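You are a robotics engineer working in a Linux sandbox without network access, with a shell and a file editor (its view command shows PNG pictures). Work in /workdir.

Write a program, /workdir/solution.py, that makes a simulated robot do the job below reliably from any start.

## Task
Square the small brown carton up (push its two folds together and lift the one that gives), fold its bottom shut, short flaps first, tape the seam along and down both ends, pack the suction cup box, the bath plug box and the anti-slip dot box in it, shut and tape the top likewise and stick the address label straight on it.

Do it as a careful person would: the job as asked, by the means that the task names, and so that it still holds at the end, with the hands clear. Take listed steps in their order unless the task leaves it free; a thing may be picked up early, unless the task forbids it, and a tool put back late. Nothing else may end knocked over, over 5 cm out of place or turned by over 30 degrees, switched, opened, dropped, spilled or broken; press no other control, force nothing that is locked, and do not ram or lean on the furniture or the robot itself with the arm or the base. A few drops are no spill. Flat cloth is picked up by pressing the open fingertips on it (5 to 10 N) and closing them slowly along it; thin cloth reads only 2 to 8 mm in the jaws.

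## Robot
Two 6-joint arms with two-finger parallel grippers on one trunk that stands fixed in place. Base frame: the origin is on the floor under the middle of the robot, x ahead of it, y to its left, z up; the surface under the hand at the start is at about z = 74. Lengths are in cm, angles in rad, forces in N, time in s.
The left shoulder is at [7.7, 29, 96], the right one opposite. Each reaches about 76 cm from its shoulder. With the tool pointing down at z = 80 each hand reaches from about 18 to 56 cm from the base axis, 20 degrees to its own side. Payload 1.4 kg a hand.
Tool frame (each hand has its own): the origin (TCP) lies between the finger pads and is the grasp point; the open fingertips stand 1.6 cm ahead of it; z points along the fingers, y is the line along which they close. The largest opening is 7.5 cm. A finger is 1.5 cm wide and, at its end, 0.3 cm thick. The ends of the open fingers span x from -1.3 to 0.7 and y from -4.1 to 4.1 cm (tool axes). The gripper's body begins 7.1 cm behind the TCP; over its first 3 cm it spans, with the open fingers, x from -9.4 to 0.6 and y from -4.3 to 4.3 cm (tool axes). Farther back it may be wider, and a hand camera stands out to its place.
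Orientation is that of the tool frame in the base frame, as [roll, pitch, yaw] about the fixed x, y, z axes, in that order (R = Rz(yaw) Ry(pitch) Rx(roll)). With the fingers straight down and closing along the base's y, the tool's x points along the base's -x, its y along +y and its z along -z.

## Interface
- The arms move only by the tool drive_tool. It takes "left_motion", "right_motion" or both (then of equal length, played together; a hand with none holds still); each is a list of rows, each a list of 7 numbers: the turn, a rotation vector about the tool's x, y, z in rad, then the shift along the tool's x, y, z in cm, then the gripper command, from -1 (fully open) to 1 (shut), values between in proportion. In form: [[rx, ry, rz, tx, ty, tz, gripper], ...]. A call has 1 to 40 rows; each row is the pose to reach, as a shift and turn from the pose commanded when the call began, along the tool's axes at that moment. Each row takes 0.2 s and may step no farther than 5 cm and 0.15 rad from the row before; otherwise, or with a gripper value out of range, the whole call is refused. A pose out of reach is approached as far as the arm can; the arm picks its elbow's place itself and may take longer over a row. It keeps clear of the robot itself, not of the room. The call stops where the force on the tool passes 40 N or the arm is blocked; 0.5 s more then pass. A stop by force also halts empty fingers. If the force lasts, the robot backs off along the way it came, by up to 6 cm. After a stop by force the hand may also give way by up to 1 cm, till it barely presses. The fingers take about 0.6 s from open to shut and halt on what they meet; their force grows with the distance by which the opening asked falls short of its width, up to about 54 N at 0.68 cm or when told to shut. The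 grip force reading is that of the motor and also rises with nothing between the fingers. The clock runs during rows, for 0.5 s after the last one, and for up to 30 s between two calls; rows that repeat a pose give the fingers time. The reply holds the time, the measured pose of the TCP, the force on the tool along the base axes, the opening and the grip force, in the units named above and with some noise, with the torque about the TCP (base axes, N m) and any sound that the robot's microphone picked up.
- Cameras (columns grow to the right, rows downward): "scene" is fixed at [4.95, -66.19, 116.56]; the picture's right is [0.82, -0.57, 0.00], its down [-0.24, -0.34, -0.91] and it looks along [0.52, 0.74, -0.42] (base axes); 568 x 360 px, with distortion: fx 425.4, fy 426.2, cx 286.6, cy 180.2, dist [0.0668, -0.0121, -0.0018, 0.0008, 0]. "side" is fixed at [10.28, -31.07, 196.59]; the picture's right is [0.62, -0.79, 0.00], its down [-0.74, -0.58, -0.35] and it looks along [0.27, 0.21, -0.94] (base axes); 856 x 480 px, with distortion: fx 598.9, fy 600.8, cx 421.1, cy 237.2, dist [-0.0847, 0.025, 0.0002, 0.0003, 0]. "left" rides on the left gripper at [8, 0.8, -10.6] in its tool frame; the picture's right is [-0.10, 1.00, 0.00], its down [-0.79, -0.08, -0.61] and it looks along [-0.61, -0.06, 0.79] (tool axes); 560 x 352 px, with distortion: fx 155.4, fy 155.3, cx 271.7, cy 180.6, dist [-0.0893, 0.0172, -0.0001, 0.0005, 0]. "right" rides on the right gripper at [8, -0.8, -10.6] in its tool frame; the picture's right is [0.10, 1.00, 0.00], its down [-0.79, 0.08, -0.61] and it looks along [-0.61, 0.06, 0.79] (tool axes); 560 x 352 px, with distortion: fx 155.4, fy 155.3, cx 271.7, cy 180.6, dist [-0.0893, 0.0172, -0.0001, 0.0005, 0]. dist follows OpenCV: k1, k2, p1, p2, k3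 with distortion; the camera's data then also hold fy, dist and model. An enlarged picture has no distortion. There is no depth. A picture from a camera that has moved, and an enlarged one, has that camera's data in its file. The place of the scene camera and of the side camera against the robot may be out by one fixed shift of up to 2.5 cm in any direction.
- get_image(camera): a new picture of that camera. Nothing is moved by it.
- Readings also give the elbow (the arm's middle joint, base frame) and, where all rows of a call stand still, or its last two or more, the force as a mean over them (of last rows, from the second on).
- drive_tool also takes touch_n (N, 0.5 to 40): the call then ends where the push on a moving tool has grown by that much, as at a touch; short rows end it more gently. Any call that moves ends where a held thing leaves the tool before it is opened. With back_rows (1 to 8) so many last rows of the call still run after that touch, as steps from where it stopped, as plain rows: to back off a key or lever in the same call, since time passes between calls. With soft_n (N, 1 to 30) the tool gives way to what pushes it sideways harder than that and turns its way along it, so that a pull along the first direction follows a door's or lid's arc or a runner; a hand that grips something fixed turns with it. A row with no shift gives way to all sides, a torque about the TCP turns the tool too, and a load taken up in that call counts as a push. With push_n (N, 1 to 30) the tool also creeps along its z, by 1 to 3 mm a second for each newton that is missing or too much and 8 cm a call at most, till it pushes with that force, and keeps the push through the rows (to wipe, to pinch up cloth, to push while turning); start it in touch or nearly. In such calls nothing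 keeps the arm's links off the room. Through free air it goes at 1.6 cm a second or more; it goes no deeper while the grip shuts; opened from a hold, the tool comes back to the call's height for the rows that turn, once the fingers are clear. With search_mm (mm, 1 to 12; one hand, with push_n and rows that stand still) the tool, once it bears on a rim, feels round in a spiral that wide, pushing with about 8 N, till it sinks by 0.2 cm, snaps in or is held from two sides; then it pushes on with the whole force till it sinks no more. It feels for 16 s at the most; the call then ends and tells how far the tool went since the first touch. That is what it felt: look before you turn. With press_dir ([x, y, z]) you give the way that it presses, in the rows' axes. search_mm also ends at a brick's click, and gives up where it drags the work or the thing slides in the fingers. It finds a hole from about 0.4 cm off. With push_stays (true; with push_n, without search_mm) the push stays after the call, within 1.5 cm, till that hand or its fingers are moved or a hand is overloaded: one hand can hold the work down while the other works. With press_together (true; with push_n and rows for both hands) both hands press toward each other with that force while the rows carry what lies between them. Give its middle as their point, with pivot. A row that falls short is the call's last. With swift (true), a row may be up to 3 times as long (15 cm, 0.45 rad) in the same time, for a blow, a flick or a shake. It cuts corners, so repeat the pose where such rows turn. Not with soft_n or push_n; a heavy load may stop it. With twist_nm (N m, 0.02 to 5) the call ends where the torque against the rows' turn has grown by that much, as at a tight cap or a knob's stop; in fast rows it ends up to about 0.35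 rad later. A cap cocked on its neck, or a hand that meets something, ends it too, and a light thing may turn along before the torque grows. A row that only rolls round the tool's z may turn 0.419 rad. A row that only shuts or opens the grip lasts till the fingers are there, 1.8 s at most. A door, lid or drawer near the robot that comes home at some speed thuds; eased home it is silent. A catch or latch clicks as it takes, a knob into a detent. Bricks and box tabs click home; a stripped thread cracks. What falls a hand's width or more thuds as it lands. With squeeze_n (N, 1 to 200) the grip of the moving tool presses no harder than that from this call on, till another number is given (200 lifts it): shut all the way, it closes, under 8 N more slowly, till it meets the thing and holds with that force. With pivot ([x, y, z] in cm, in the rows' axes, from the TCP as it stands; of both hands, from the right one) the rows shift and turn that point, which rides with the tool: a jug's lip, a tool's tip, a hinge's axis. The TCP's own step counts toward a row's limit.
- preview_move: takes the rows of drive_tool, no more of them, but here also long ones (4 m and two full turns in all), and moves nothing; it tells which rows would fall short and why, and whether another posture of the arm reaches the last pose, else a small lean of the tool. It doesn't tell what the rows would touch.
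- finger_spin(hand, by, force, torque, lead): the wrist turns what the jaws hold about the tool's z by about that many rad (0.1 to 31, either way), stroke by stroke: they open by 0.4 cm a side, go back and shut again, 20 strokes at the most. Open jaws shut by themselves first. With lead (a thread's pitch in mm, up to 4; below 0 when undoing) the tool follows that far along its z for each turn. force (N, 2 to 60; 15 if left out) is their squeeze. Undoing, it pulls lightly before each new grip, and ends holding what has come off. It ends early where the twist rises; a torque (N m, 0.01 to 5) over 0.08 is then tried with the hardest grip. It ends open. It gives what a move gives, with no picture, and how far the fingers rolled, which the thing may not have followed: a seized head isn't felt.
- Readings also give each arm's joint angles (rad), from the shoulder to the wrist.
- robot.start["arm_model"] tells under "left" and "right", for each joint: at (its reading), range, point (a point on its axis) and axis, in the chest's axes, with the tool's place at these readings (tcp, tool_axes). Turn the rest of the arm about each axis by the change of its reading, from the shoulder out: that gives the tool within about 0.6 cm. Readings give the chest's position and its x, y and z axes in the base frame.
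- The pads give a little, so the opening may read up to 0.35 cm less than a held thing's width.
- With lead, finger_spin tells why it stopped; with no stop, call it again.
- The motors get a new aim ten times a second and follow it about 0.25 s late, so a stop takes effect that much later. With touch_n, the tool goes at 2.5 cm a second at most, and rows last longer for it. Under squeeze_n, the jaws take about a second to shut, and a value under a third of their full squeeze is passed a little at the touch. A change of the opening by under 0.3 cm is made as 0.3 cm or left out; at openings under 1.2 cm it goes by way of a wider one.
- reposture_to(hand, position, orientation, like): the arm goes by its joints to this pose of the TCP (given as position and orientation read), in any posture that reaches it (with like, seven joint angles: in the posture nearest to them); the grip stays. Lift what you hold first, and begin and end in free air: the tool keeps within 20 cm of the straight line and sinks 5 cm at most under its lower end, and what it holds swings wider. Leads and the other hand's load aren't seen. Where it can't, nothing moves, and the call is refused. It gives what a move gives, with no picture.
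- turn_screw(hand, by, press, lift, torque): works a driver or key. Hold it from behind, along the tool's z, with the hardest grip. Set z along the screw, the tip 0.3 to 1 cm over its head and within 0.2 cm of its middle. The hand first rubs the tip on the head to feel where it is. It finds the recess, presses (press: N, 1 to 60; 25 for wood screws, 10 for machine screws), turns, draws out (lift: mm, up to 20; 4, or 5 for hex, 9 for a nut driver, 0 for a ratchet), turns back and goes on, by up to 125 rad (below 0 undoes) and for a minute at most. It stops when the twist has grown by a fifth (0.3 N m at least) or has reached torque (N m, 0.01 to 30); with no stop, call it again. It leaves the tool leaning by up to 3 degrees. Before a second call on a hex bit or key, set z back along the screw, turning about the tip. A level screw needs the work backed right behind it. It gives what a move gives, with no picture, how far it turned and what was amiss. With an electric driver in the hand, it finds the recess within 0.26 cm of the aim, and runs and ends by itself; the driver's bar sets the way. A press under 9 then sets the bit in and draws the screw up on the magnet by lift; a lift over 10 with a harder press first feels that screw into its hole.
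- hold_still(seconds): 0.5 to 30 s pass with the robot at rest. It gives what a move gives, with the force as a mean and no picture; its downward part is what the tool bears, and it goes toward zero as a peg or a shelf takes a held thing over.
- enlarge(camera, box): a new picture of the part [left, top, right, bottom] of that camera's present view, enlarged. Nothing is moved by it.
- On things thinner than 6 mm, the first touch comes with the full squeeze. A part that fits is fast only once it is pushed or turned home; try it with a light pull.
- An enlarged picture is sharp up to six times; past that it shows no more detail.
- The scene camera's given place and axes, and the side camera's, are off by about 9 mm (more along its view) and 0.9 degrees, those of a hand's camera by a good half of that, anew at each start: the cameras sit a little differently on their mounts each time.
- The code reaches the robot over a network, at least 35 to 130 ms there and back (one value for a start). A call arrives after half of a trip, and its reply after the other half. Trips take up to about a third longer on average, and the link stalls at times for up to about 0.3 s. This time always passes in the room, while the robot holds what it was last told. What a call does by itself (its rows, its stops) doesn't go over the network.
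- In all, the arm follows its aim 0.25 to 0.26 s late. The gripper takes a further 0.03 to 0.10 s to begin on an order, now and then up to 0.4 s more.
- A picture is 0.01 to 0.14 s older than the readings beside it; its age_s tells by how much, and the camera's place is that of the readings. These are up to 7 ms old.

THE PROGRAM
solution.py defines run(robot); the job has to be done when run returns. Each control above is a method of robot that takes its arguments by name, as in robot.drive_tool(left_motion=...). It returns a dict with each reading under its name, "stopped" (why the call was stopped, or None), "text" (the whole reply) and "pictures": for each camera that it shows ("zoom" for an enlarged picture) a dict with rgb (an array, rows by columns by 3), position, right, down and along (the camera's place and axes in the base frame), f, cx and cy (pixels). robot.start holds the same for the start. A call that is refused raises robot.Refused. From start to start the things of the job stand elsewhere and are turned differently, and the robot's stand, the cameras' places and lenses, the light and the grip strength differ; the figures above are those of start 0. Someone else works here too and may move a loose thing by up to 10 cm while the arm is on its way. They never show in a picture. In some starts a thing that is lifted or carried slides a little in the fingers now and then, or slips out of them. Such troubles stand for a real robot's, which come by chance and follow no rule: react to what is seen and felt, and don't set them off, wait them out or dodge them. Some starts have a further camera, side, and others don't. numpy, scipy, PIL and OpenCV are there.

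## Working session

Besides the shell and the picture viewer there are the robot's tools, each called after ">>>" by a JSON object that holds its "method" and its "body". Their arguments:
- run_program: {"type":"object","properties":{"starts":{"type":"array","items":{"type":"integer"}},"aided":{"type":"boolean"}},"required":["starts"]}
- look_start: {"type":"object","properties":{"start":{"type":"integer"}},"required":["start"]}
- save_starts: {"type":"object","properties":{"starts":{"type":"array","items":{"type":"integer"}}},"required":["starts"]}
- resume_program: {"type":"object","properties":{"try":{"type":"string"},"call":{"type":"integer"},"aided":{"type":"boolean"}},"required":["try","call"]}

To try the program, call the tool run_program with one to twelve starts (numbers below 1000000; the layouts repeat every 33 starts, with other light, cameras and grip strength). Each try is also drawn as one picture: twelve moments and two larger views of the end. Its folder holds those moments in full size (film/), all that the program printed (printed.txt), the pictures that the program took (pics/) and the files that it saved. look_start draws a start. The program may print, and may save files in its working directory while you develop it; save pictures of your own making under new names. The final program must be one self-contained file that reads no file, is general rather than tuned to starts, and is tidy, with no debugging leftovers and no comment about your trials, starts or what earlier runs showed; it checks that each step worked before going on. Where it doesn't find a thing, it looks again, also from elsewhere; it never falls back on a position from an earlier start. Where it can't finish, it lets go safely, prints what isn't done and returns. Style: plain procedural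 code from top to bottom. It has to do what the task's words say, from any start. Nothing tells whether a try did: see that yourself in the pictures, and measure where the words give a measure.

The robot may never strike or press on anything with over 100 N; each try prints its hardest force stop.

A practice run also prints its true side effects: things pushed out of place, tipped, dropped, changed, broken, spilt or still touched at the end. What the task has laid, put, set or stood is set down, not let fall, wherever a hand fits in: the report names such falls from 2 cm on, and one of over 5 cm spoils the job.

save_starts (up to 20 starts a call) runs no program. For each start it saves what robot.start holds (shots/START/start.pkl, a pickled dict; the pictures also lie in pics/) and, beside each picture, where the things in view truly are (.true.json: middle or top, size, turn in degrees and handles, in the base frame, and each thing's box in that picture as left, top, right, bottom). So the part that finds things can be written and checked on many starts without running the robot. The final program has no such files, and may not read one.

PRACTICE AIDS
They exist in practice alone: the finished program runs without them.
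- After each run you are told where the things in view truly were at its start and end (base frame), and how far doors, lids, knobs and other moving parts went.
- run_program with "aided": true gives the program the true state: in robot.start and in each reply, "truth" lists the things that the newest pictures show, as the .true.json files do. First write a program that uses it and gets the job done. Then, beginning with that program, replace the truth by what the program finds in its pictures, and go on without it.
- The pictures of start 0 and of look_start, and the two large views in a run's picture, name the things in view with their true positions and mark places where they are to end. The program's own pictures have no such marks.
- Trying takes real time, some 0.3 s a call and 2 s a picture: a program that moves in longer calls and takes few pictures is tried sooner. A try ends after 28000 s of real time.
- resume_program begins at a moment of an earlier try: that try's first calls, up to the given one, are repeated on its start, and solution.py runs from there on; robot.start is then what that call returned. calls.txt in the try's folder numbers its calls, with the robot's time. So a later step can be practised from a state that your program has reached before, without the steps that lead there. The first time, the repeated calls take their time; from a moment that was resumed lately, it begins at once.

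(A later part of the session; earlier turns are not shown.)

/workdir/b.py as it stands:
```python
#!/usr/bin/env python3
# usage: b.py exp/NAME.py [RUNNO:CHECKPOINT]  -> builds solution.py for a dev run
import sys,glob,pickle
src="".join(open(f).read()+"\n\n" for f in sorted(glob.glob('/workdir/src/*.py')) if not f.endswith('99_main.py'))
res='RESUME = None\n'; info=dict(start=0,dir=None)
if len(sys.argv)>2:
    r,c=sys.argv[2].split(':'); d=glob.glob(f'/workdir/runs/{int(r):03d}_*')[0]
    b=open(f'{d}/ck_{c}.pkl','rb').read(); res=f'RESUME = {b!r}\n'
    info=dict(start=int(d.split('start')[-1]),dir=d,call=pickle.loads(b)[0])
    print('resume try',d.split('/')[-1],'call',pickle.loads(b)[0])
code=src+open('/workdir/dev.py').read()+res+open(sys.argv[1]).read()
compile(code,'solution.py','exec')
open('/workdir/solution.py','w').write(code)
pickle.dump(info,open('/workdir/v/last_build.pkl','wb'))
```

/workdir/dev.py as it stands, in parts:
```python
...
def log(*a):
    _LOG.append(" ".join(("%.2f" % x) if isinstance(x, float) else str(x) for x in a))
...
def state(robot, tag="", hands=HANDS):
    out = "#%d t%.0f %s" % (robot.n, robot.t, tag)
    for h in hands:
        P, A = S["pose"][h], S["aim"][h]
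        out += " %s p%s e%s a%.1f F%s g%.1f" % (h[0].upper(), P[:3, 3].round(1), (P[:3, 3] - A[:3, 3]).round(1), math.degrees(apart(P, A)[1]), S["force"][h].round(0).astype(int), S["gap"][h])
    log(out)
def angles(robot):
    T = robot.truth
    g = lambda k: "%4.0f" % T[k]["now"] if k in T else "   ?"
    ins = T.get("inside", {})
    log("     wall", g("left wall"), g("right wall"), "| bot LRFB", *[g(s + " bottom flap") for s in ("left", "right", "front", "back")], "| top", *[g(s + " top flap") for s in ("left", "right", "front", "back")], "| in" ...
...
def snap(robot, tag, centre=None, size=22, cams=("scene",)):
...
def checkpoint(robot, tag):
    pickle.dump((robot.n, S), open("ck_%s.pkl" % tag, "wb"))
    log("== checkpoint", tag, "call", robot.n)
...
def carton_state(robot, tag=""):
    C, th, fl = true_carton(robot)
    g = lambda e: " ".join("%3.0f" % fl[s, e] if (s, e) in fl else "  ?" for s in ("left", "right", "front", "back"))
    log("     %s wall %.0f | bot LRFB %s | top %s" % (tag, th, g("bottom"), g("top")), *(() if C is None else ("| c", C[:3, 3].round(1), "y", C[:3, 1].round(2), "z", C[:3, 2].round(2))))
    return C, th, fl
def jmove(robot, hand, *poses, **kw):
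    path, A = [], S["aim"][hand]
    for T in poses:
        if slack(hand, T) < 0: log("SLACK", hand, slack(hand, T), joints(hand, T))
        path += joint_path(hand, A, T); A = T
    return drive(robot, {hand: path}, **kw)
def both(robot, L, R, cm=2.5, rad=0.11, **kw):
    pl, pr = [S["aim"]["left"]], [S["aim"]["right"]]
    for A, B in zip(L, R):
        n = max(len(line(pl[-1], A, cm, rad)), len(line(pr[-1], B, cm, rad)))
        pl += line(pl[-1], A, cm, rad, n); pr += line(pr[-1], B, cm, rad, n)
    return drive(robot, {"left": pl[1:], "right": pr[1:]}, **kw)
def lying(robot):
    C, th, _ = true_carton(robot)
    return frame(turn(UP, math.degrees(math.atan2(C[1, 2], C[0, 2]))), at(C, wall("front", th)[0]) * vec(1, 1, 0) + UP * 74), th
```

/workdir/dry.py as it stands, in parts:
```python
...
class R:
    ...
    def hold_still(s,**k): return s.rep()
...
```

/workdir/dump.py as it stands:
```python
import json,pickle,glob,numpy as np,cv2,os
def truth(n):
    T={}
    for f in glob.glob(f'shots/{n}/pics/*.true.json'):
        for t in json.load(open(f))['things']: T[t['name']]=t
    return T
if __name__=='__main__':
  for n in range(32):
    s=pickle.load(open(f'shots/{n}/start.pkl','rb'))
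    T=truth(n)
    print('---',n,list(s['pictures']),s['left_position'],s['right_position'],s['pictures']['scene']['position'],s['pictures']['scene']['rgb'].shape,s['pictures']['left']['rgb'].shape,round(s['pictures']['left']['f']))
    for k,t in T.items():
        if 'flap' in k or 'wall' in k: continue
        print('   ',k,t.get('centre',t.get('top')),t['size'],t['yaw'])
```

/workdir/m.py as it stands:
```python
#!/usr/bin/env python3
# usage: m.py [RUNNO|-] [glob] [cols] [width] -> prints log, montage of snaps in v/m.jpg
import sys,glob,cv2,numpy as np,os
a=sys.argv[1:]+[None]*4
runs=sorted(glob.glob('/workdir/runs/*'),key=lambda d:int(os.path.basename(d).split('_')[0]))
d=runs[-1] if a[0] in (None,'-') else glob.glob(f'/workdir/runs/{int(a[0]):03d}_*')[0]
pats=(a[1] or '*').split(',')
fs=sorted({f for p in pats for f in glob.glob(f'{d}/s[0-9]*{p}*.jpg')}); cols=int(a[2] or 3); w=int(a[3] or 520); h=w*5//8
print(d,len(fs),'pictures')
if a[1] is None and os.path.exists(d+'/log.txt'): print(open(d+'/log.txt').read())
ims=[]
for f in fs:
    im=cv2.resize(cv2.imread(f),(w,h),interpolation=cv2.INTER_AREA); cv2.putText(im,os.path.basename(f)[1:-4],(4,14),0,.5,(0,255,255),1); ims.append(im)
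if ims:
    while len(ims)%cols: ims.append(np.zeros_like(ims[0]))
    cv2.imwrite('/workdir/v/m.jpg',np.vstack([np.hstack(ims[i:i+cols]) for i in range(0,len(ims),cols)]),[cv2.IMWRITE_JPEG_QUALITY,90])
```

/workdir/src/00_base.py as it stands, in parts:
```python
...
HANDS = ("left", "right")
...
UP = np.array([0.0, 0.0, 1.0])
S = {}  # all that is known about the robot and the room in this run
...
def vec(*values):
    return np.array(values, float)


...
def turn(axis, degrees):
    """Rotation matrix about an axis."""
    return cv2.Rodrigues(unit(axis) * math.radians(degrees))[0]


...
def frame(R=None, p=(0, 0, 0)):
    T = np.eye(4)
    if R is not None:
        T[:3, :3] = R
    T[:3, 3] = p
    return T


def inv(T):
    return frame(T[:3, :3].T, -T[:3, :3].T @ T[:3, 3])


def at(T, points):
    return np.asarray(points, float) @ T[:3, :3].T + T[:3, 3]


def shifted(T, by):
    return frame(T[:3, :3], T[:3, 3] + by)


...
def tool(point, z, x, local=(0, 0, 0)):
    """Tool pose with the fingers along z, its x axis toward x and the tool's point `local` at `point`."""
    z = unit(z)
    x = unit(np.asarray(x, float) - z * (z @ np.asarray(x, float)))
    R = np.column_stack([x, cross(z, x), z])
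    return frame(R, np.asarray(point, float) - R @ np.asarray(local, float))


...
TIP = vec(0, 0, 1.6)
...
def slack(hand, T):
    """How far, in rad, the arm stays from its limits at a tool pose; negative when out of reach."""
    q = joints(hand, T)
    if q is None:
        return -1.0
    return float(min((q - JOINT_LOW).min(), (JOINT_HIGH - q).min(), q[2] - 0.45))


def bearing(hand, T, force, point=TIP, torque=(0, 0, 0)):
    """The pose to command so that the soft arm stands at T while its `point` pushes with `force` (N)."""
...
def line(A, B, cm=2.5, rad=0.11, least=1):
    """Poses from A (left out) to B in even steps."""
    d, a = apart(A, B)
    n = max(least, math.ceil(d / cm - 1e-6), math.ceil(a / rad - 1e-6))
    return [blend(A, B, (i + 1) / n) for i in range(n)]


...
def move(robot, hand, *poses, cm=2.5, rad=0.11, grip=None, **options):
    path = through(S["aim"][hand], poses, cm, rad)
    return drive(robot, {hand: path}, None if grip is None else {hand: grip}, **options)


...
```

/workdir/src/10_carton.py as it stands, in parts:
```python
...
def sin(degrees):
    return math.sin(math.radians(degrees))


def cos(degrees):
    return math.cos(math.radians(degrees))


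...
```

View /workdir/v/m.jpg

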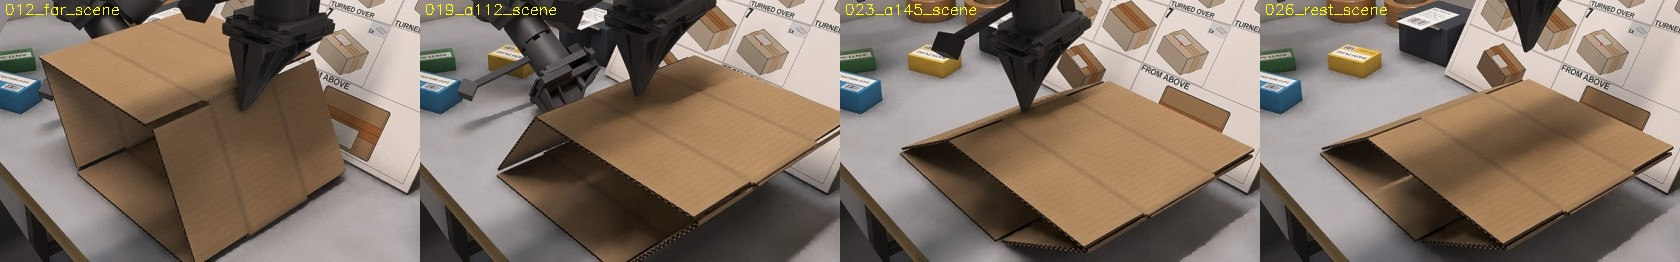

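```bash
cd /workdir && cat > exp/s4.py <<'E'
def experiment(robot):
    F, th = lying(robot)
    S["dev_centre"] = at(F, (0, 0, 6))
    u = F[:3, 1]
    def tp(p, lean, local=TIP, pitch=0):
        return F @ tool(p, (math.tan(math.radians(pitch)), sin(lean), -cos(lean)), (-1, 0, 0), local)
    def stop(f, lean=-52):
        return bearing("left", tp((-1, 11.4, 0), lean), -u * f - UP * 3)
    def side(a, f, r=13.8, down=0):
        return bearing("right", tp((-0.5, -11 - 0.6 * sin(a) - r * cos(a), 0.35 + r * sin(a) - 0.5 * cos(a)), 0), u * f - UP * down)
    both(robot, [stop(3)] * 2, [side(107, 3), side(116, 2, 13.3, 2)], cm=0.8); state(robot, "far"); carton_state(robot)
    move(robot, "left", tp((-1, 20, 5), -50), tp((-6, 34, 16), -40)); carton_state(robot)
    for a, r in ((124, 12.5), (132, 12), (140, 11.8), (148, 11.8)):
        move(robot, "right", side(a, 1, r, 3), cm=0.6); state(robot, "a%d" % a, ["right"]); carton_state(robot)
    snap(robot, "a148", size=25)
    checkpoint(robot, "a148")
    move(robot, "right", *[side(a, 0, 12.5 + (140 - a) / 25, np.interp(a, (90, 140), (-4, 0))) for a in np.arange(140, 74, -5)], cm=0.9); carton_state(robot)
    move(robot, "right", shifted(S["aim"]["right"], UP * 5)); carton_state(robot)
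    robot.hold_still(seconds=6); carton_state(robot)
    snap(robot, "rest", size=25)
    checkpoint(robot, "square")
E
./b.py exp/s4.py 20:a100 && ./dry.py
```

```text
resume try 020_start0 call 10
real time 0 s, calls 21, sim 17 s
```

>>> {"method": "resume_program", "body": {"try": "020_start0", "call": 10, "aided": true}}

```text
start 0: the program ran to its end; ended at 45 s after 11 calls; force stops 0; side effects: none; picture: runs/024_start0/film.png
truly, at the start (base frame, cm): suction cup box middle [30.2, 14.2, 75.8], turned -61.0 degrees; small brown carton inside top [39.8, -7.0, 81.8], turned -87.0 degrees; bath plug box middle [47.3, 17.1, 75.5], turned 116.0 degrees; anti-slip dot box middle [32.8, 26.1, 75.3], turned 164.0 degrees; address label middle [60.8, 14.3, 81.5], turned -78.0 degrees; small brown carton left bottom flap middle [35.6, -3.7, 74.8], turned to 0.0 degrees (shut 90.0, open 0.0); small brown carton front bottom flap middle [35.4, -7.3, 74.2], turned to 0.0 degrees (shut 90.0, open 0.0); small brown carton back bottom flap middle [36.1, -22.2, 75.1], turned to 0.0 degrees (shut 90.0, open 0.0); small brown carton left wall middle [44.1, -3.3, 74.8], turned to 2.0 degrees (shut 90.0, open 0.0); small brown carton right bottom flap middle [36.6, -25.7, 74.4], turned to -0.0 degrees (shut 90.0, open 0.0); small brown carton back wall middle [44.9, -21.8, 75.1], turned to 178.0 degrees (shut 90.0, open 0.0); small brown carton right wall middle [45.1, -25.3, 74.4], turned to 2.0 degrees (shut 90.0, open 0.0); small brown carton left top flap middle [52.6, -2.9, 74.8], turned to 0.0 degrees (shut 90.0, open 0.0); small brown carton front top flap middle [53.1, -6.4, 74.2], turned to 0.0 degrees (shut 90.0, open 0.0); small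 brown carton back top flap middle [53.8, -21.4, 75.1], turned to 0.0 degrees (shut 90.0, open 0.0); label feeder middle [64.1, 15.0, 77.7], turned -78.0 degrees
truly, at the end (base frame, cm): small brown carton middle [40.6, -3.3, 74.2], turned -80.0 degrees; suction cup box middle [30.2, 14.2, 75.8], turned -61.0 degrees; small brown carton inside top [36.2, -4.1, 81.8], turned -80.0 degrees; bath plug box middle [47.3, 17.1, 75.5], turned 116.0 degrees; anti-slip dot box middle [32.8, 26.1, 75.3], turned 164.0 degrees; address label middle [60.8, 14.3, 81.5], turned -78.0 degrees; small brown carton left wall middle [39.4, 3.2, 80.5], turned to 52.8 degrees (shut 90.0, open 0.0); small brown carton left bottom flap middle [31.0, 1.7, 80.5], turned to -0.0 degrees (shut 90.0, open 0.0); small brown carton left top flap middle [47.7, 4.7, 80.4], turned to 0.6 degrees (shut 90.0, open 0.0); small brown carton right wall middle [43.4, -18.7, 80.2], turned to 52.8 degrees (shut 90.0, open 0.0); small brown carton right bottom flap middle [35.0, -20.2, 80.2], turned to -0.0 degrees (shut 90.0, open 0.0); small brown carton right top flap middle [51.7, -17.1, 80.2], turned to -0.0 degrees (shut 90.0, open 0.0); small brown carton front bottom flap middle [31.8, -4.9, 74.2], turned to 0.3 degrees (shut 90.0, open 0.0); small brown carton back wall middle [42.2, -12.2, 86.5], turned to 127.2 degrees (shut 90.0, open 0.0); small brown carton back bottom flap middle [33.5, -13.8, 86.5], turned to 0.0 degrees (shut 90.0, open 0.0); blue tape gun middle [56.2, -48.0, 76.9], turned 12.0 degrees
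truly, parts that move: small brown carton left bottom flap turns from 90 (shut) to 0 (open) degrees: 0 at the start, 0 to 0 on the way, -0 at the end; small brown carton front bottom flap turns from 90 (shut) to 0 (open) degrees: 0 at the start, 0 to 0.3 on the way, 0.3 at the end; small brown carton back bottom flap turns from 90 (shut) to 0 (open) degrees: 0 at the start, 0 to 0 on the way, 0 at the end; small brown carton left wall turns from 90 (shut) to 0 (open) degrees: 2 at the start, 2 to 116.1 on the way, 52.8 at the end; small brown carton right bottom flap turns from 90 (shut) to 0 (open) degrees: -0 at the start, -0 to -0 on the way, -0 at the end; small brown carton back wall turns from 90 (shut) to 0 (open) degrees: 178 at the start, 63.9 to 178 on the way, 127.2 at the end; small brown carton right wall turns from 90 (shut) to 0 (open) degrees: 2 at the start, 2 to 116.1 on the way, 52.8 at the end; small brown carton left top flap turns from 90 (shut) to 0 (open) degrees: 0 at the start, 0 to 0.6 on the way, 0.6 at the end
```

```bash
cd /workdir && ./m.py | cut -c1-170; ./m.py - "*" 4 420 >/dev/null
```

```text
/workdir/runs/024_start0 2 pictures
#11 t22 far L p[43.4 -7.3 74.3] e[1.9 0.4 0.2] a3.4 F[ 4  0 -2] g0.0 R p[ 44.  -25.6  87.9] e[-0.  -0.8  0.2] a1.3 F[ 1 -2  2] g0.0
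      wall 116 | bot LRFB  -0  -0   0  -0 | top   1  -0   0   ? | c [ 43.6 -16.7  81.5] y [-0.12  0.99  0.01] z [0.99 0.12 0.02]
      wall 86 | bot LRFB  -0  -0   0   0 | top   ?  -0   0  -0 | c [ 42.  -13.1  81.8] y [-0.19  0.98  0.  ] z [ 0.98  0.19 -0.  ]
#13 t27 a124 R p[ 44.1 -24.3  86.8] e[ 0.2 -0.3  0.9] a0.9 F[0 0 1] g0.0
      wall 81 | bot LRFB  -0  -0   0   0 | top   1  -0   ?  -0 | c [ 41.8 -11.   81.8] y [-0.19  0.98  0.  ] z [ 0.98  0.19 -0.  ]
#14 t28 a132 R p[ 44.  -23.3  85.4] e[ 0.3 -0.3  0.9] a0.9 F[ 0 -1  1] g0.0
      wall 75 | bot LRFB  -0  -0   0   0 | top   1  -0   ?  -0 | c [41.5 -8.8 81.6] y [-0.19  0.98  0.  ] z [ 0.98  0.19 -0.  ]
#15 t29 a140 R p[ 44.  -22.3  84.2] e[ 0.3 -0.4  1. ] a0.9 F[0 0 1] g0.0
      wall 74 | bot LRFB  -0  -0   0   0 | top   1  -0   ?  -0 | c [41.3 -7.3 81.6] y [-0.19  0.98 -0.  ] z [ 0.98  0.19 -0.  ]
#16 t31 a148 R p[ 43.8 -21.2  82.7] e[ 0.3 -0.3  0.8] a0.8 F[ 1 -1  1] g0.0
      wall 72 | bot LRFB  -0  -0   0   0 | top   1  -0   ?  -0 | c [41.  -5.5 81.5] y [-0.18  0.98  0.  ] z [0.98 0.18 0.  ]
== checkpoint a148 call 17
      wall 53 | bot LRFB  -0  -0   0   0 | top   1  -0   ?  -0 | c [41.4 -7.7 80.3] y [-0.18  0.98  0.  ] z [ 0.98  0.18 -0.  ]
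      wall 53 | bot LRFB  -0  -0   0   0 | top   1  -0   ?  -0 | c [41.4 -7.7 80.3] y [-0.18  0.98  0.  ] z [ 0.98  0.18 -0.  ]
      wall 53 | bot LRFB  -0  -0   0   0 | top   1  -0   ?  -0 | c [41.4 -7.7 80.3] y [-0.18  0.98  0.  ] z [ 0.98  0.18 -0.  ]
== checkpoint square call 21
real time 21 s, calls 21, sim 45 s
```

View /workdir/v/m.jpg

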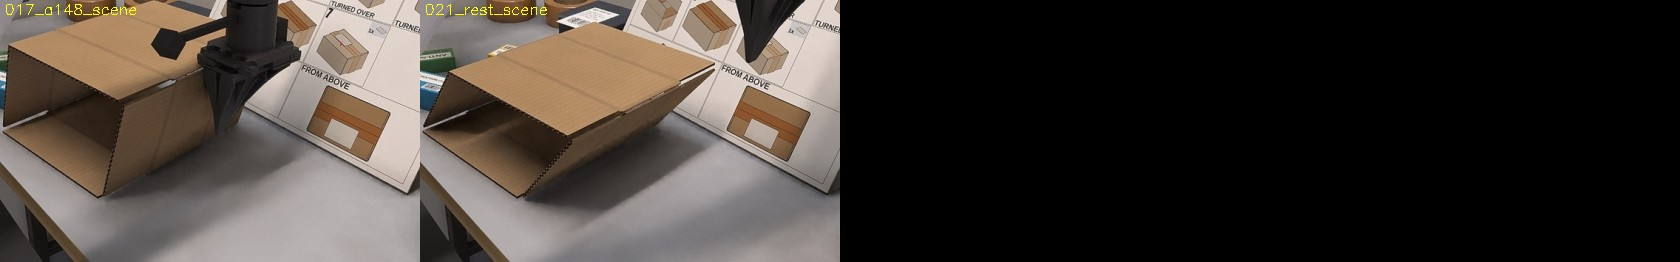

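```bash
cd /workdir && python3 - <<'E'
import pickle,json,glob,cv2,numpy as np
from scipy.spatial.transform import Rotation as Ro
R=pickle.load(open('runs/004_start0/rec.pkl','rb'))
print(sorted(glob.glob('runs/004_start0/pics/*zoom.png')))
poses={r[0]:r[3] for r in R if 'right_position' in r[3]}
print([(k,v['right_position'],v['right_orientation']) for k,v in poses.items() if k<10])
out=[]
fs=sorted(glob.glob('runs/004_start0/pics/*zoom.png'))
for f,k,plane in ((fs[1],5,'xz'),(fs[2],8,'yz')):
    c=json.load(open(f[:-3]+'json')); im=cv2.imread(f); p=poses[k]
    M=Ro.from_euler('xyz',p['right_orientation']).as_matrix(); t=np.array(p['right_position'])
    s=28; A,Z=np.meshgrid(np.arange(-13,13,1/s),np.arange(-24,4,1/s))
    P=np.stack([A,0*A,Z],-1) if plane=='xz' else np.stack([0*A-2,A,Z],-1)
    d=P@M.T+t-np.array(c['position']); z=d@np.array(c['along'])
    w=cv2.remap(im,(c['f']*(d@np.array(c['right']))/z+c['cx']).astype('f'),(c['f']*(d@np.array(c['down']))/z+c['cy']).astype('f'),1)
    w=np.clip((w/255.)**.6*255,0,255).astype('u1')
    for a in range(-12,13,2): cv2.line(w,((a+13)*s,0),((a+13)*s,999),(0,120,0),1); cv2.putText(w,str(a),((a+13)*s,12),0,.4,(0,255,255))
    for a in range(-22,4,2): cv2.line(w,(0,(a+24)*s),(999,(a+24)*s),(0,120,0),1); cv2.putText(w,str(a),(0,(a+24)*s),0,.4,(0,255,255))
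    out.append(w); print(M.T@(np.array(c['position'])-t))
cv2.imwrite('v/m.jpg',np.hstack(out))
E
```

```text
['runs/004_start0/pics/003_zoom.png', 'runs/004_start0/pics/007_zoom.png', 'runs/004_start0/pics/010_zoom.png', 'runs/004_start0/pics/014_zoom.png', 'runs/004_start0/pics/016_zoom.png']
[(1, [26.26, -7.07, 99.44], [3.126, 0.001, -3.136]), (2, [32.05, -24.91, 92.46], [-3.142, 0.013, 3.136]), (5, [32.09, -25.03, 91.93], [3.136, -0.007, -2.168]), (8, [32.01, -24.95, 91.9], [-3.136, -0.003, 2.571])]
[ 49.46857064  -0.56740292 -24.2878709 ]
[  0.57216113 -49.45987716 -24.38216527]
```

View /workdir/v/m.jpg

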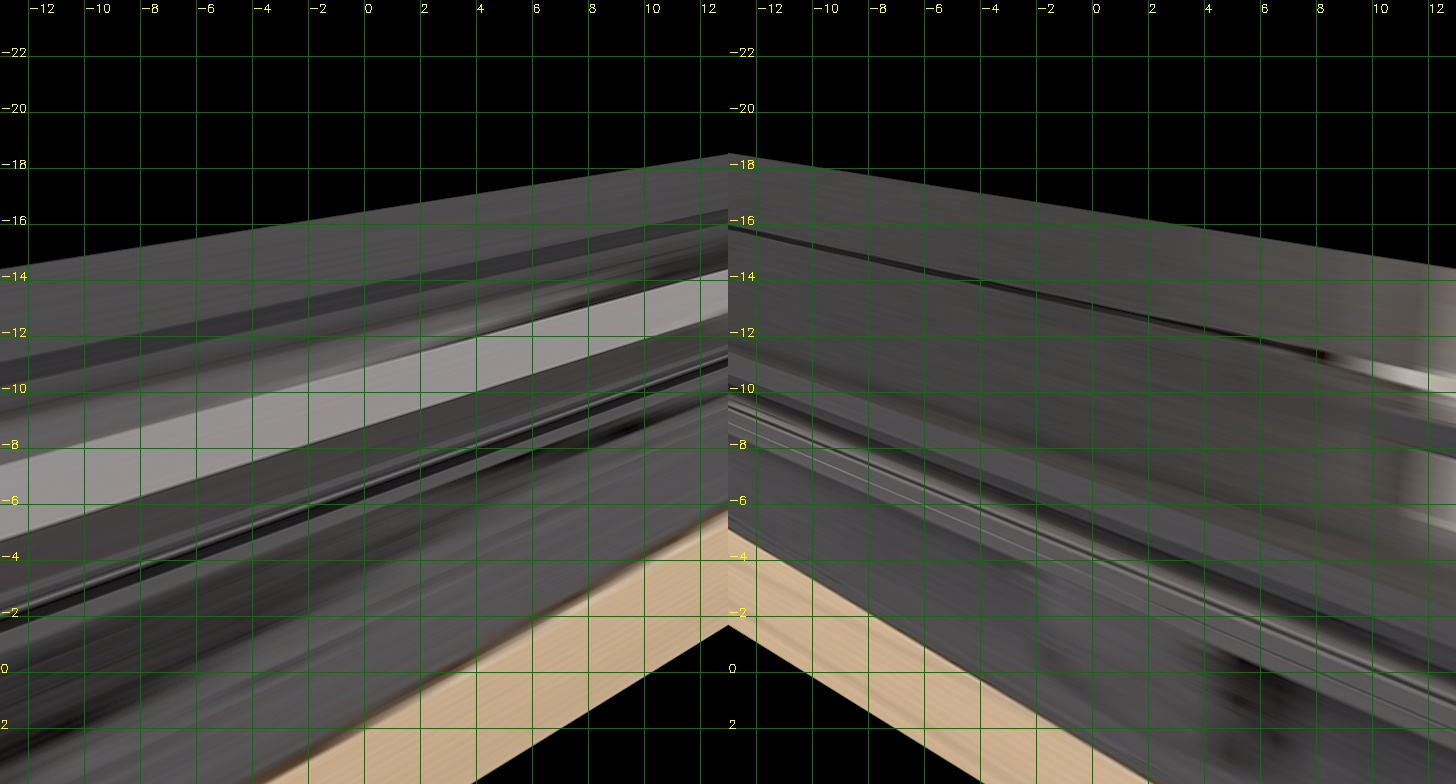

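```bash
cd /workdir && python3 - <<'E'
import pickle,json,glob,cv2,numpy as np
from scipy.spatial.transform import Rotation as Ro
R=pickle.load(open('runs/004_start0/rec.pkl','rb'))
poses={r[0]:r[3] for r in R if 'right_position' in r[3]}
out=[]
fs=sorted(glob.glob('runs/004_start0/pics/*zoom.png'))
for f,k,plane in ((fs[1],5,'yz'),(fs[2],8,'xz')):
    c=json.load(open(f[:-3]+'json')); im=cv2.imread(f); p=poses[k]
    M=Ro.from_euler('xyz',p['right_orientation']).as_matrix(); t=np.array(p['right_position'])
    s=24; A,Z=np.meshgrid(np.arange(-13,13,1/s),np.arange(-18,4,1/s))
    P=np.stack([A,0*A,Z],-1) if plane=='xz' else np.stack([0*A,A,Z],-1)
    d=P@M.T+t-np.array(c['position']); z=d@np.array(c['along'])
    w=cv2.remap(im,(c['f']*(d@np.array(c['right']))/z+c['cx']).astype('f'),(c['f']*(d@np.array(c['down']))/z+c['cy']).astype('f'),1)
    w=np.clip((w/255.)**.6*255,0,255).astype('u1')
    for a in range(-12,13,2): cv2.line(w,((a+13)*s,0),((a+13)*s,999),(0,120,0),1); cv2.putText(w,str(a),((a+13)*s,12),0,.4,(0,255,255))
    for a in range(-16,4,2): cv2.line(w,(0,(a+18)*s),(999,(a+18)*s),(0,120,0),1); cv2.putText(w,str(a),(0,(a+18)*s),0,.4,(0,255,255))
    out.append(w)
cv2.imwrite('v/m.jpg',np.hstack(out))
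E
```

```text
(no output)
```

View /workdir/v/m.jpg

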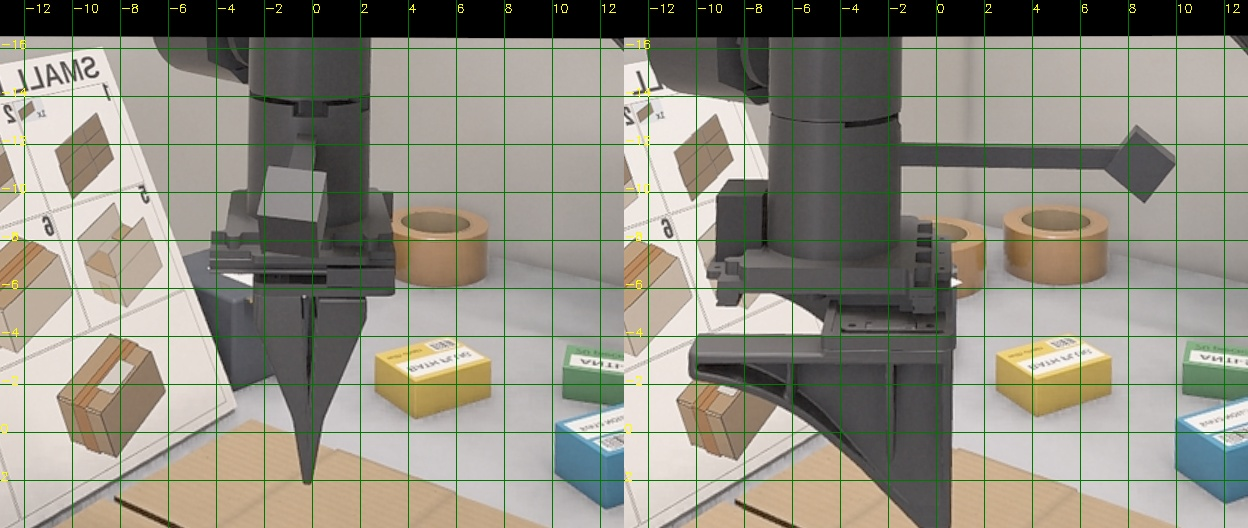

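```bash
cd /workdir && cat > exp/s5.py <<'E'
def experiment(robot):
    F, th = lying(robot)
    S["dev_centre"] = at(F, (0, 0, 8))
    u = F[:3, 1]
    WING = vec(-3.8, 0, -2.1)
    def corner(a):
        return vec(0, -11 - 15 * cos(a) - 0.35, 0.6 + 15 * sin(a))
    def hook(a, push=0, down=0, off=(0, 0, 0)):
        lean = np.interp(a, (50, 80, 100, 150), (20, 0, -12, -12))
        T = F @ tool(corner(a) + off, (0.3, sin(lean), -cos(lean)), (0, -1, 0), WING)
        return bearing("right", T, u * push - UP * down, WING)
    def stop(f, lean=-50):
        return bearing("left", F @ tool((-2, 11.4, 0), (0, sin(lean), -cos(lean)), (-1, 0, 0), TIP), -u * f - UP * 3)
    def rep(tag):
        state(robot, tag, ["right"]); C, a, _ = carton_state(robot)
        G, _ = lying(robot); log("      corner in tool", at(inv(S["pose"]["right"]) @ G, corner(a)))
    jmove(robot, "right", hook(th, off=(0, -3, 5)))
    both(robot, [stop(1)] * 2, [hook(th, off=(0, -3, 0)), hook(th)], cm=1); rep("on")
    def go(angles):
        move(robot, "right", *[hook(a, np.interp(a, (50, 95, 110), (1, 2.5, 1)), np.interp(a, (50, 85, 100, 120, 150), (0, 1, 7, 6, 4))) for a in angles], cm=0.9); rep("a%d" % angles[-1])
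    go(np.arange(60, 86, 5)); go(np.arange(90, 103, 4))
    snap(robot, "a102", size=25)
    move(robot, "left", F @ tool((-2, 20, 5), (0, -.77, -.64), (-1, 0, 0), TIP), F @ tool((-6, 34, 16), (0, -.6, -.7), (-1, 0, 0), TIP)); rep("alone")
    go(np.arange(106, 123, 4)); go(np.arange(126, 147, 4))
    snap(robot, "a146", size=25)
    checkpoint(robot, "a146")
    move(robot, "right", *[hook(a, 0, 0, (0, -np.interp(a, (80, 140), (1.5, 0)), np.interp(a, (80, 140), (1, 0)))) for a in np.arange(140, 74, -5)], cm=0.9); rep("back")
    move(robot, "right", shifted(S["aim"]["right"], UP * 5 - u * 2)); carton_state(robot)
    robot.hold_still(seconds=6); carton_state(robot)
    snap(robot, "rest", size=25)
    checkpoint(robot, "square")
E
./b.py exp/s5.py 23:rest && ./dry.py
```

```text
resume try 023_start0 call 14
drive 1 right slack 0.01 row 11 [-0.44  0.52  1.56  0.96  0.41 -2.05] [ 47.1  -45.97  88.6 ]
drive 2 right slack 0.01 row 6 [-0.41  0.55  1.71  0.76  0.4  -2.05] [ 47.1  -44.47  83.64]
drive 3 right slack 0.03 row 0 [-0.35  0.5   1.78  0.72  0.38 -2.03] [ 46.98 -42.36  84.  ]
real time 0 s, calls 27, sim 26 s
```

>>> {"method": "resume_program", "body": {"try": "023_start0", "call": 14, "aided": true}}

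```text
start 0: the program ran to its end; ended at 62 s after 13 calls; force stops 0; side effects: none; picture: runs/025_start0/film.png
truly, at the start (base frame, cm): suction cup box middle [30.2, 14.2, 75.8], turned -61.0 degrees; small brown carton inside top [39.8, -7.0, 81.8], turned -87.0 degrees; bath plug box middle [47.3, 17.1, 75.5], turned 116.0 degrees; anti-slip dot box middle [32.8, 26.1, 75.3], turned 164.0 degrees; address label middle [60.8, 14.3, 81.5], turned -78.0 degrees; small brown carton left bottom flap middle [35.6, -3.7, 74.8], turned to 0.0 degrees (shut 90.0, open 0.0); small brown carton front bottom flap middle [35.4, -7.3, 74.2], turned to 0.0 degrees (shut 90.0, open 0.0); small brown carton back bottom flap middle [36.1, -22.2, 75.1], turned to 0.0 degrees (shut 90.0, open 0.0); small brown carton left wall middle [44.1, -3.3, 74.8], turned to 2.0 degrees (shut 90.0, open 0.0); small brown carton right bottom flap middle [36.6, -25.7, 74.4], turned to -0.0 degrees (shut 90.0, open 0.0); small brown carton back wall middle [44.9, -21.8, 75.1], turned to 178.0 degrees (shut 90.0, open 0.0); small brown carton right wall middle [45.1, -25.3, 74.4], turned to 2.0 degrees (shut 90.0, open 0.0); small brown carton left top flap middle [52.6, -2.9, 74.8], turned to 0.0 degrees (shut 90.0, open 0.0); small brown carton front top flap middle [53.1, -6.4, 74.2], turned to 0.0 degrees (shut 90.0, open 0.0); small brown carton back top flap middle [53.8, -21.4, 75.1], turned to 0.0 degrees (shut 90.0, open 0.0); label feeder middle [64.1, 15.0, 77.7], turned -78.0 degrees
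truly, at the end (base frame, cm): small brown carton middle [44.4, -18.3, 74.2], turned -81.0 degrees; suction cup box middle [30.2, 14.2, 75.8], turned -61.0 degrees; small brown carton inside top [40.0, -19.0, 81.8], turned -81.0 degrees; bath plug box middle [47.3, 17.1, 75.5], turned 116.0 degrees; anti-slip dot box middle [32.8, 26.1, 75.3], turned 164.0 degrees; address label middle [60.8, 14.3, 81.5], turned -78.0 degrees; small brown carton right wall middle [46.2, -29.8, 81.8], turned to 86.8 degrees (shut 90.0, open 0.0); small brown carton right bottom flap middle [37.8, -31.0, 81.8], turned to -0.0 degrees (shut 90.0, open 0.0); small brown carton right top flap middle [54.6, -28.5, 81.8], turned to -0.0 degrees (shut 90.0, open 0.0); blue tape gun middle [56.2, -48.0, 76.9], turned 12.0 degrees; small brown carton back wall middle [44.6, -19.1, 89.5], turned to 93.2 degrees (shut 90.0, open 0.0); small brown carton back bottom flap middle [35.8, -20.5, 89.5], turned to 0.0 degrees (shut 90.0, open 0.0); small brown carton left bottom flap middle [34.4, -8.9, 81.9], turned to -0.0 degrees (shut 90.0, open 0.0); small brown carton back top flap middle [53.3, -17.8, 89.5], turned to -0.0 degrees (shut 90.0, open 0.0); small brown carton left wall middle [42.8, -7.7, 81.9], turned to 86.8 degrees (shut 90.0, open 0.0); small brown carton left top flap middle [51.2, -6.4, 81.9], turned to -0.0 degrees (shut 90.0, open 0.0)
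truly, parts that move: small brown carton left bottom flap turns from 90 (shut) to 0 (open) degrees: 0 at the start, 0 to 0 on the way, -0 at the end; small brown carton front bottom flap turns from 90 (shut) to 0 (open) degrees: 0 at the start, 0 to 0.7 on the way, 0.7 at the end; small brown carton back bottom flap turns from 90 (shut) to 0 (open) degrees: 0 at the start, 0 to 0 on the way, 0 at the end; small brown carton left wall turns from 90 (shut) to 0 (open) degrees: 2 at the start, 2 to 135 on the way, 86.8 at the end; small brown carton right bottom flap turns from 90 (shut) to 0 (open) degrees: -0 at the start, -0 to -0 on the way, -0 at the end; small brown carton back wall turns from 90 (shut) to 0 (open) degrees: 178 at the start, 45 to 178 on the way, 93.2 at the end; small brown carton right wall turns from 90 (shut) to 0 (open) degrees: 2 at the start, 2 to 135 on the way, 86.8 at the end; small brown carton left top flap turns from 90 (shut) to 0 (open) degrees: 0 at the start, 0 to 0 on the way, -0 at the end
```

```bash
cd /workdir && ./m.py | cut -c1-170; ./m.py - "*" 4 420 >/dev/null
```

```text
/workdir/runs/025_start0 3 pictures
#16 t33 on R p[ 47.  -43.2  83.2] e[-0.1 -0.2 -0.5] a1.2 F[ 1 -1  0] g0.0
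      wall 54 | bot LRFB  -0  -0   0   ? | top  -0  -0   0  -0 | c [ 44.3 -24.2  80.4] y [-0.11  0.99  0.  ] z [ 0.99  0.11 -0.  ]
      corner in tool [-4.26 -0.37 -2.33]
#17 t36 a85 R p[ 46.3 -35.8  87.5] e[ 0.5 -0.4  0.3] a1.0 F[ 2 -1  2] g0.0
      wall 88 | bot LRFB  -0  -0   0   0 | top  -0  -0   0  -0 | c [ 43.9 -20.   82. ] y [-0.12  0.99  0.01] z [ 0.99  0.12 -0.  ]
      corner in tool [-4.34 -0.19 -2.28]
#18 t38 a102 R p[ 45.2 -31.3  87.2] e[1.5 0.  1.6] a4.1 F[-1 -1  4] g0.0
      wall 108 | bot LRFB  -0  -0   1   0 | top  -0  -0   0  -0 | c [ 43.5 -17.6  81.7] y [-0.12  0.99  0.01] z [0.99 0.12 0.01]
      corner in tool [-4.49 -0.5  -2.27]
#20 t42 alone R p[ 45.2 -31.3  87.2] e[1.5 0.  1.6] a4.1 F[ 0 -1  4] g0.0
      wall 107 | bot LRFB  -0  -0   1   0 | top   ?  -0   0  -0 | c [ 43.3 -17.6  81.5] y [-0.14  0.99 -0.  ] z [0.99 0.14 0.  ]
      corner in tool [-4.34 -0.41 -2.36]
#21 t44 a122 R p[ 44.1 -26.9  85. ] e[0.7 0.1 0.8] a1.9 F[-2 -2  2] g0.0
      wall 126 | bot LRFB  -0  -0   1   0 | top  -0  -0   0  -0 | c [ 42.9 -15.2  80.5] y [-0.14  0.99  0.  ] z [ 0.99  0.14 -0.  ]
      corner in tool [-4.45 -0.71 -2.4 ]
#22 t47 a146 R p[ 44.6 -23.9  83.7] e[ 1.1 -1.2  3.3] a4.6 F[-5 -5 15] g0.0
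      wall 135 | bot LRFB  -0  -0   1   0 | top  -0  -0   0  -0 | c [ 43.6 -13.1  79.6] y [-0.15  0.99 -0.  ] z [0.99 0.15 0.  ]
      corner in tool [-4.32 -0.92 -2.35]
== checkpoint a146 call 23
#24 t54 back R p[ 46.6 -40.1  88.1] e[0.  0.  0.2] a0.6 F[-1  1  0] g0.0
      wall 87 | bot LRFB  -0  -0   1   0 | top   ?  -0   0  -0 | c [ 44.5 -18.7  81.8] y [-0.15  0.99  0.  ] z [ 0.99  0.15 -0.  ]
      corner in tool [-9.79 -1.   -0.71]
      wall 87 | bot LRFB  -0  -0   1   0 | top  -0  -0   ?  -0 | c [ 44.5 -18.7  81.8] y [-0.15  0.99  0.  ] z [ 0.99  0.15 -0.  ]
      wall 87 | bot LRFB  -0  -0   1   0 | top  -0  -0   ?  -0 | c [ 44.5 -18.7  81.8] y [-0.15  0.99  0.  ] z [ 0.99  0.15 -0.  ]
== checkpoint square call 27
real time 31 s, calls 27, sim 62 s
```

View /workdir/v/m.jpg

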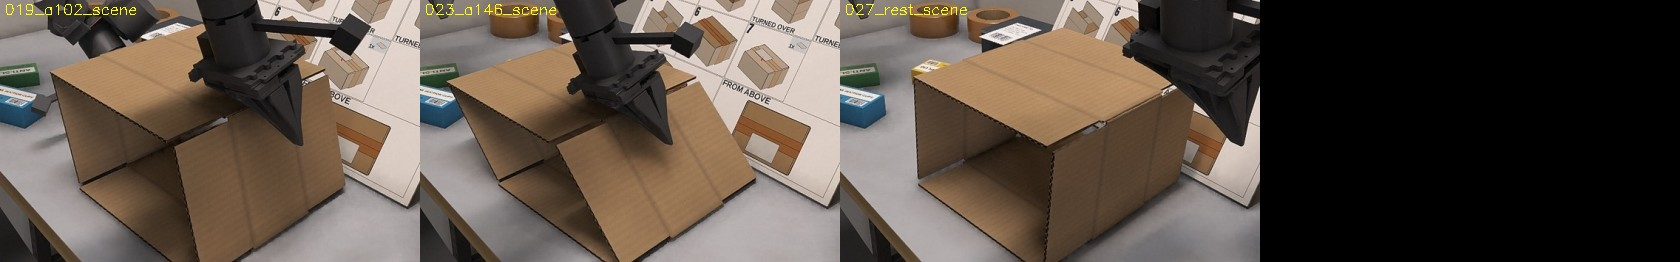

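```bash
cd /workdir && cat > k2.py <<'E'
exec(open('src/00_base.py').read()); exec(open('src/10_carton.py').read())
def squeeze_pose(hand,c,yaw,beta,phi,side):
    s=1 if hand=='left' else -1
    away=vec(-sin(phi),0,cos(phi))
    z=vec(0,-s,0)*cos(beta)-away*sin(beta)
    x=side*away   # +1: camera leans to the wall
    return frame(turn(UP,yaw),c)@tool((0,s*11.35,0),z,x,TIP)
for c in ((43,-15),(40,-5)):
 for hand in HANDS:
  for side in (1,-1):
   for beta in (30,45,60):
    o=[]
    for p0 in (45,60,75,90):
        sl=[slack(hand,squeeze_pose(hand,(*c,74+h),0,beta,p0-a,side)) for a,h in ((0,7.8),(0,12.7),(30,17),(60,17),(90,16),(90,7.8))]
        o.append("%5.2f(%d)"%(min(sl),np.argmin(sl)))
    print(c,hand,side,beta,*o)
E
python3 k2.py
```

```text
(43, -15) left 1 30 -0.31(4) -0.32(4) -0.28(4) -0.21(4)
(43, -15) left 1 45 -0.12(3) -0.11(3) -0.12(4) -0.31(0)
(43, -15) left 1 60 -1.00(4) -0.09(3) -0.08(3) -0.36(0)
(43, -15) left -1 30  0.33(4)  0.21(0) -0.10(0) -0.36(0)
(43, -15) left -1 45 -1.00(4)  0.09(4) -0.00(0) -0.34(0)
(43, -15) left -1 60 -1.00(4) -1.00(4)  0.08(4) -0.25(0)
(43, -15) right 1 30 -0.47(4) -0.27(4) -0.06(4) -0.22(0)
(43, -15) right 1 45 -0.56(4) -0.26(4)  0.02(4) -0.42(0)
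(43, -15) right 1 60 -1.00(4) -0.29(4) -0.06(0) -0.63(0)
(43, -15) right -1 30 -1.00(4) -0.47(4) -0.24(2) -0.59(0)
(43, -15) right -1 45 -1.00(4) -0.43(4) -0.17(0) -0.81(0)
(43, -15) right -1 60 -1.00(4) -0.43(4) -0.45(0) -0.97(0)
(40, -5) left 1 30  0.17(3)  0.15(0) -0.17(0) -0.45(0)
(40, -5) left 1 45 -0.03(4)  0.13(0) -0.29(0) -0.62(0)
(40, -5) left 1 60 -0.29(4)  0.08(4) -0.35(0) -0.74(0)
(40, -5) left -1 30  0.07(4) -0.01(0) -0.43(0) -0.73(0)
(40, -5) left -1 45 -0.30(4)  0.12(0) -0.39(0) -0.76(0)
(40, -5) left -1 60 -1.00(4) -0.11(4) -0.22(0) -0.68(0)
(40, -5) right 1 30 -0.11(4)  0.13(4)  0.02(0) -0.46(0)
(40, -5) right 1 45 -0.22(4)  0.06(4) -0.23(0) -0.68(0)
(40, -5) right 1 60 -0.36(4) -0.03(4) -0.45(0) -0.89(0)
(40, -5) right -1 30 -0.33(4) -0.01(4) -0.41(0) -0.85(0)
(40, -5) right -1 45 -0.44(4) -0.06(4) -0.61(0) -1.02(0)
(40, -5) right -1 60 -1.00(4) -0.16(4) -0.60(0) -1.04(0)
```

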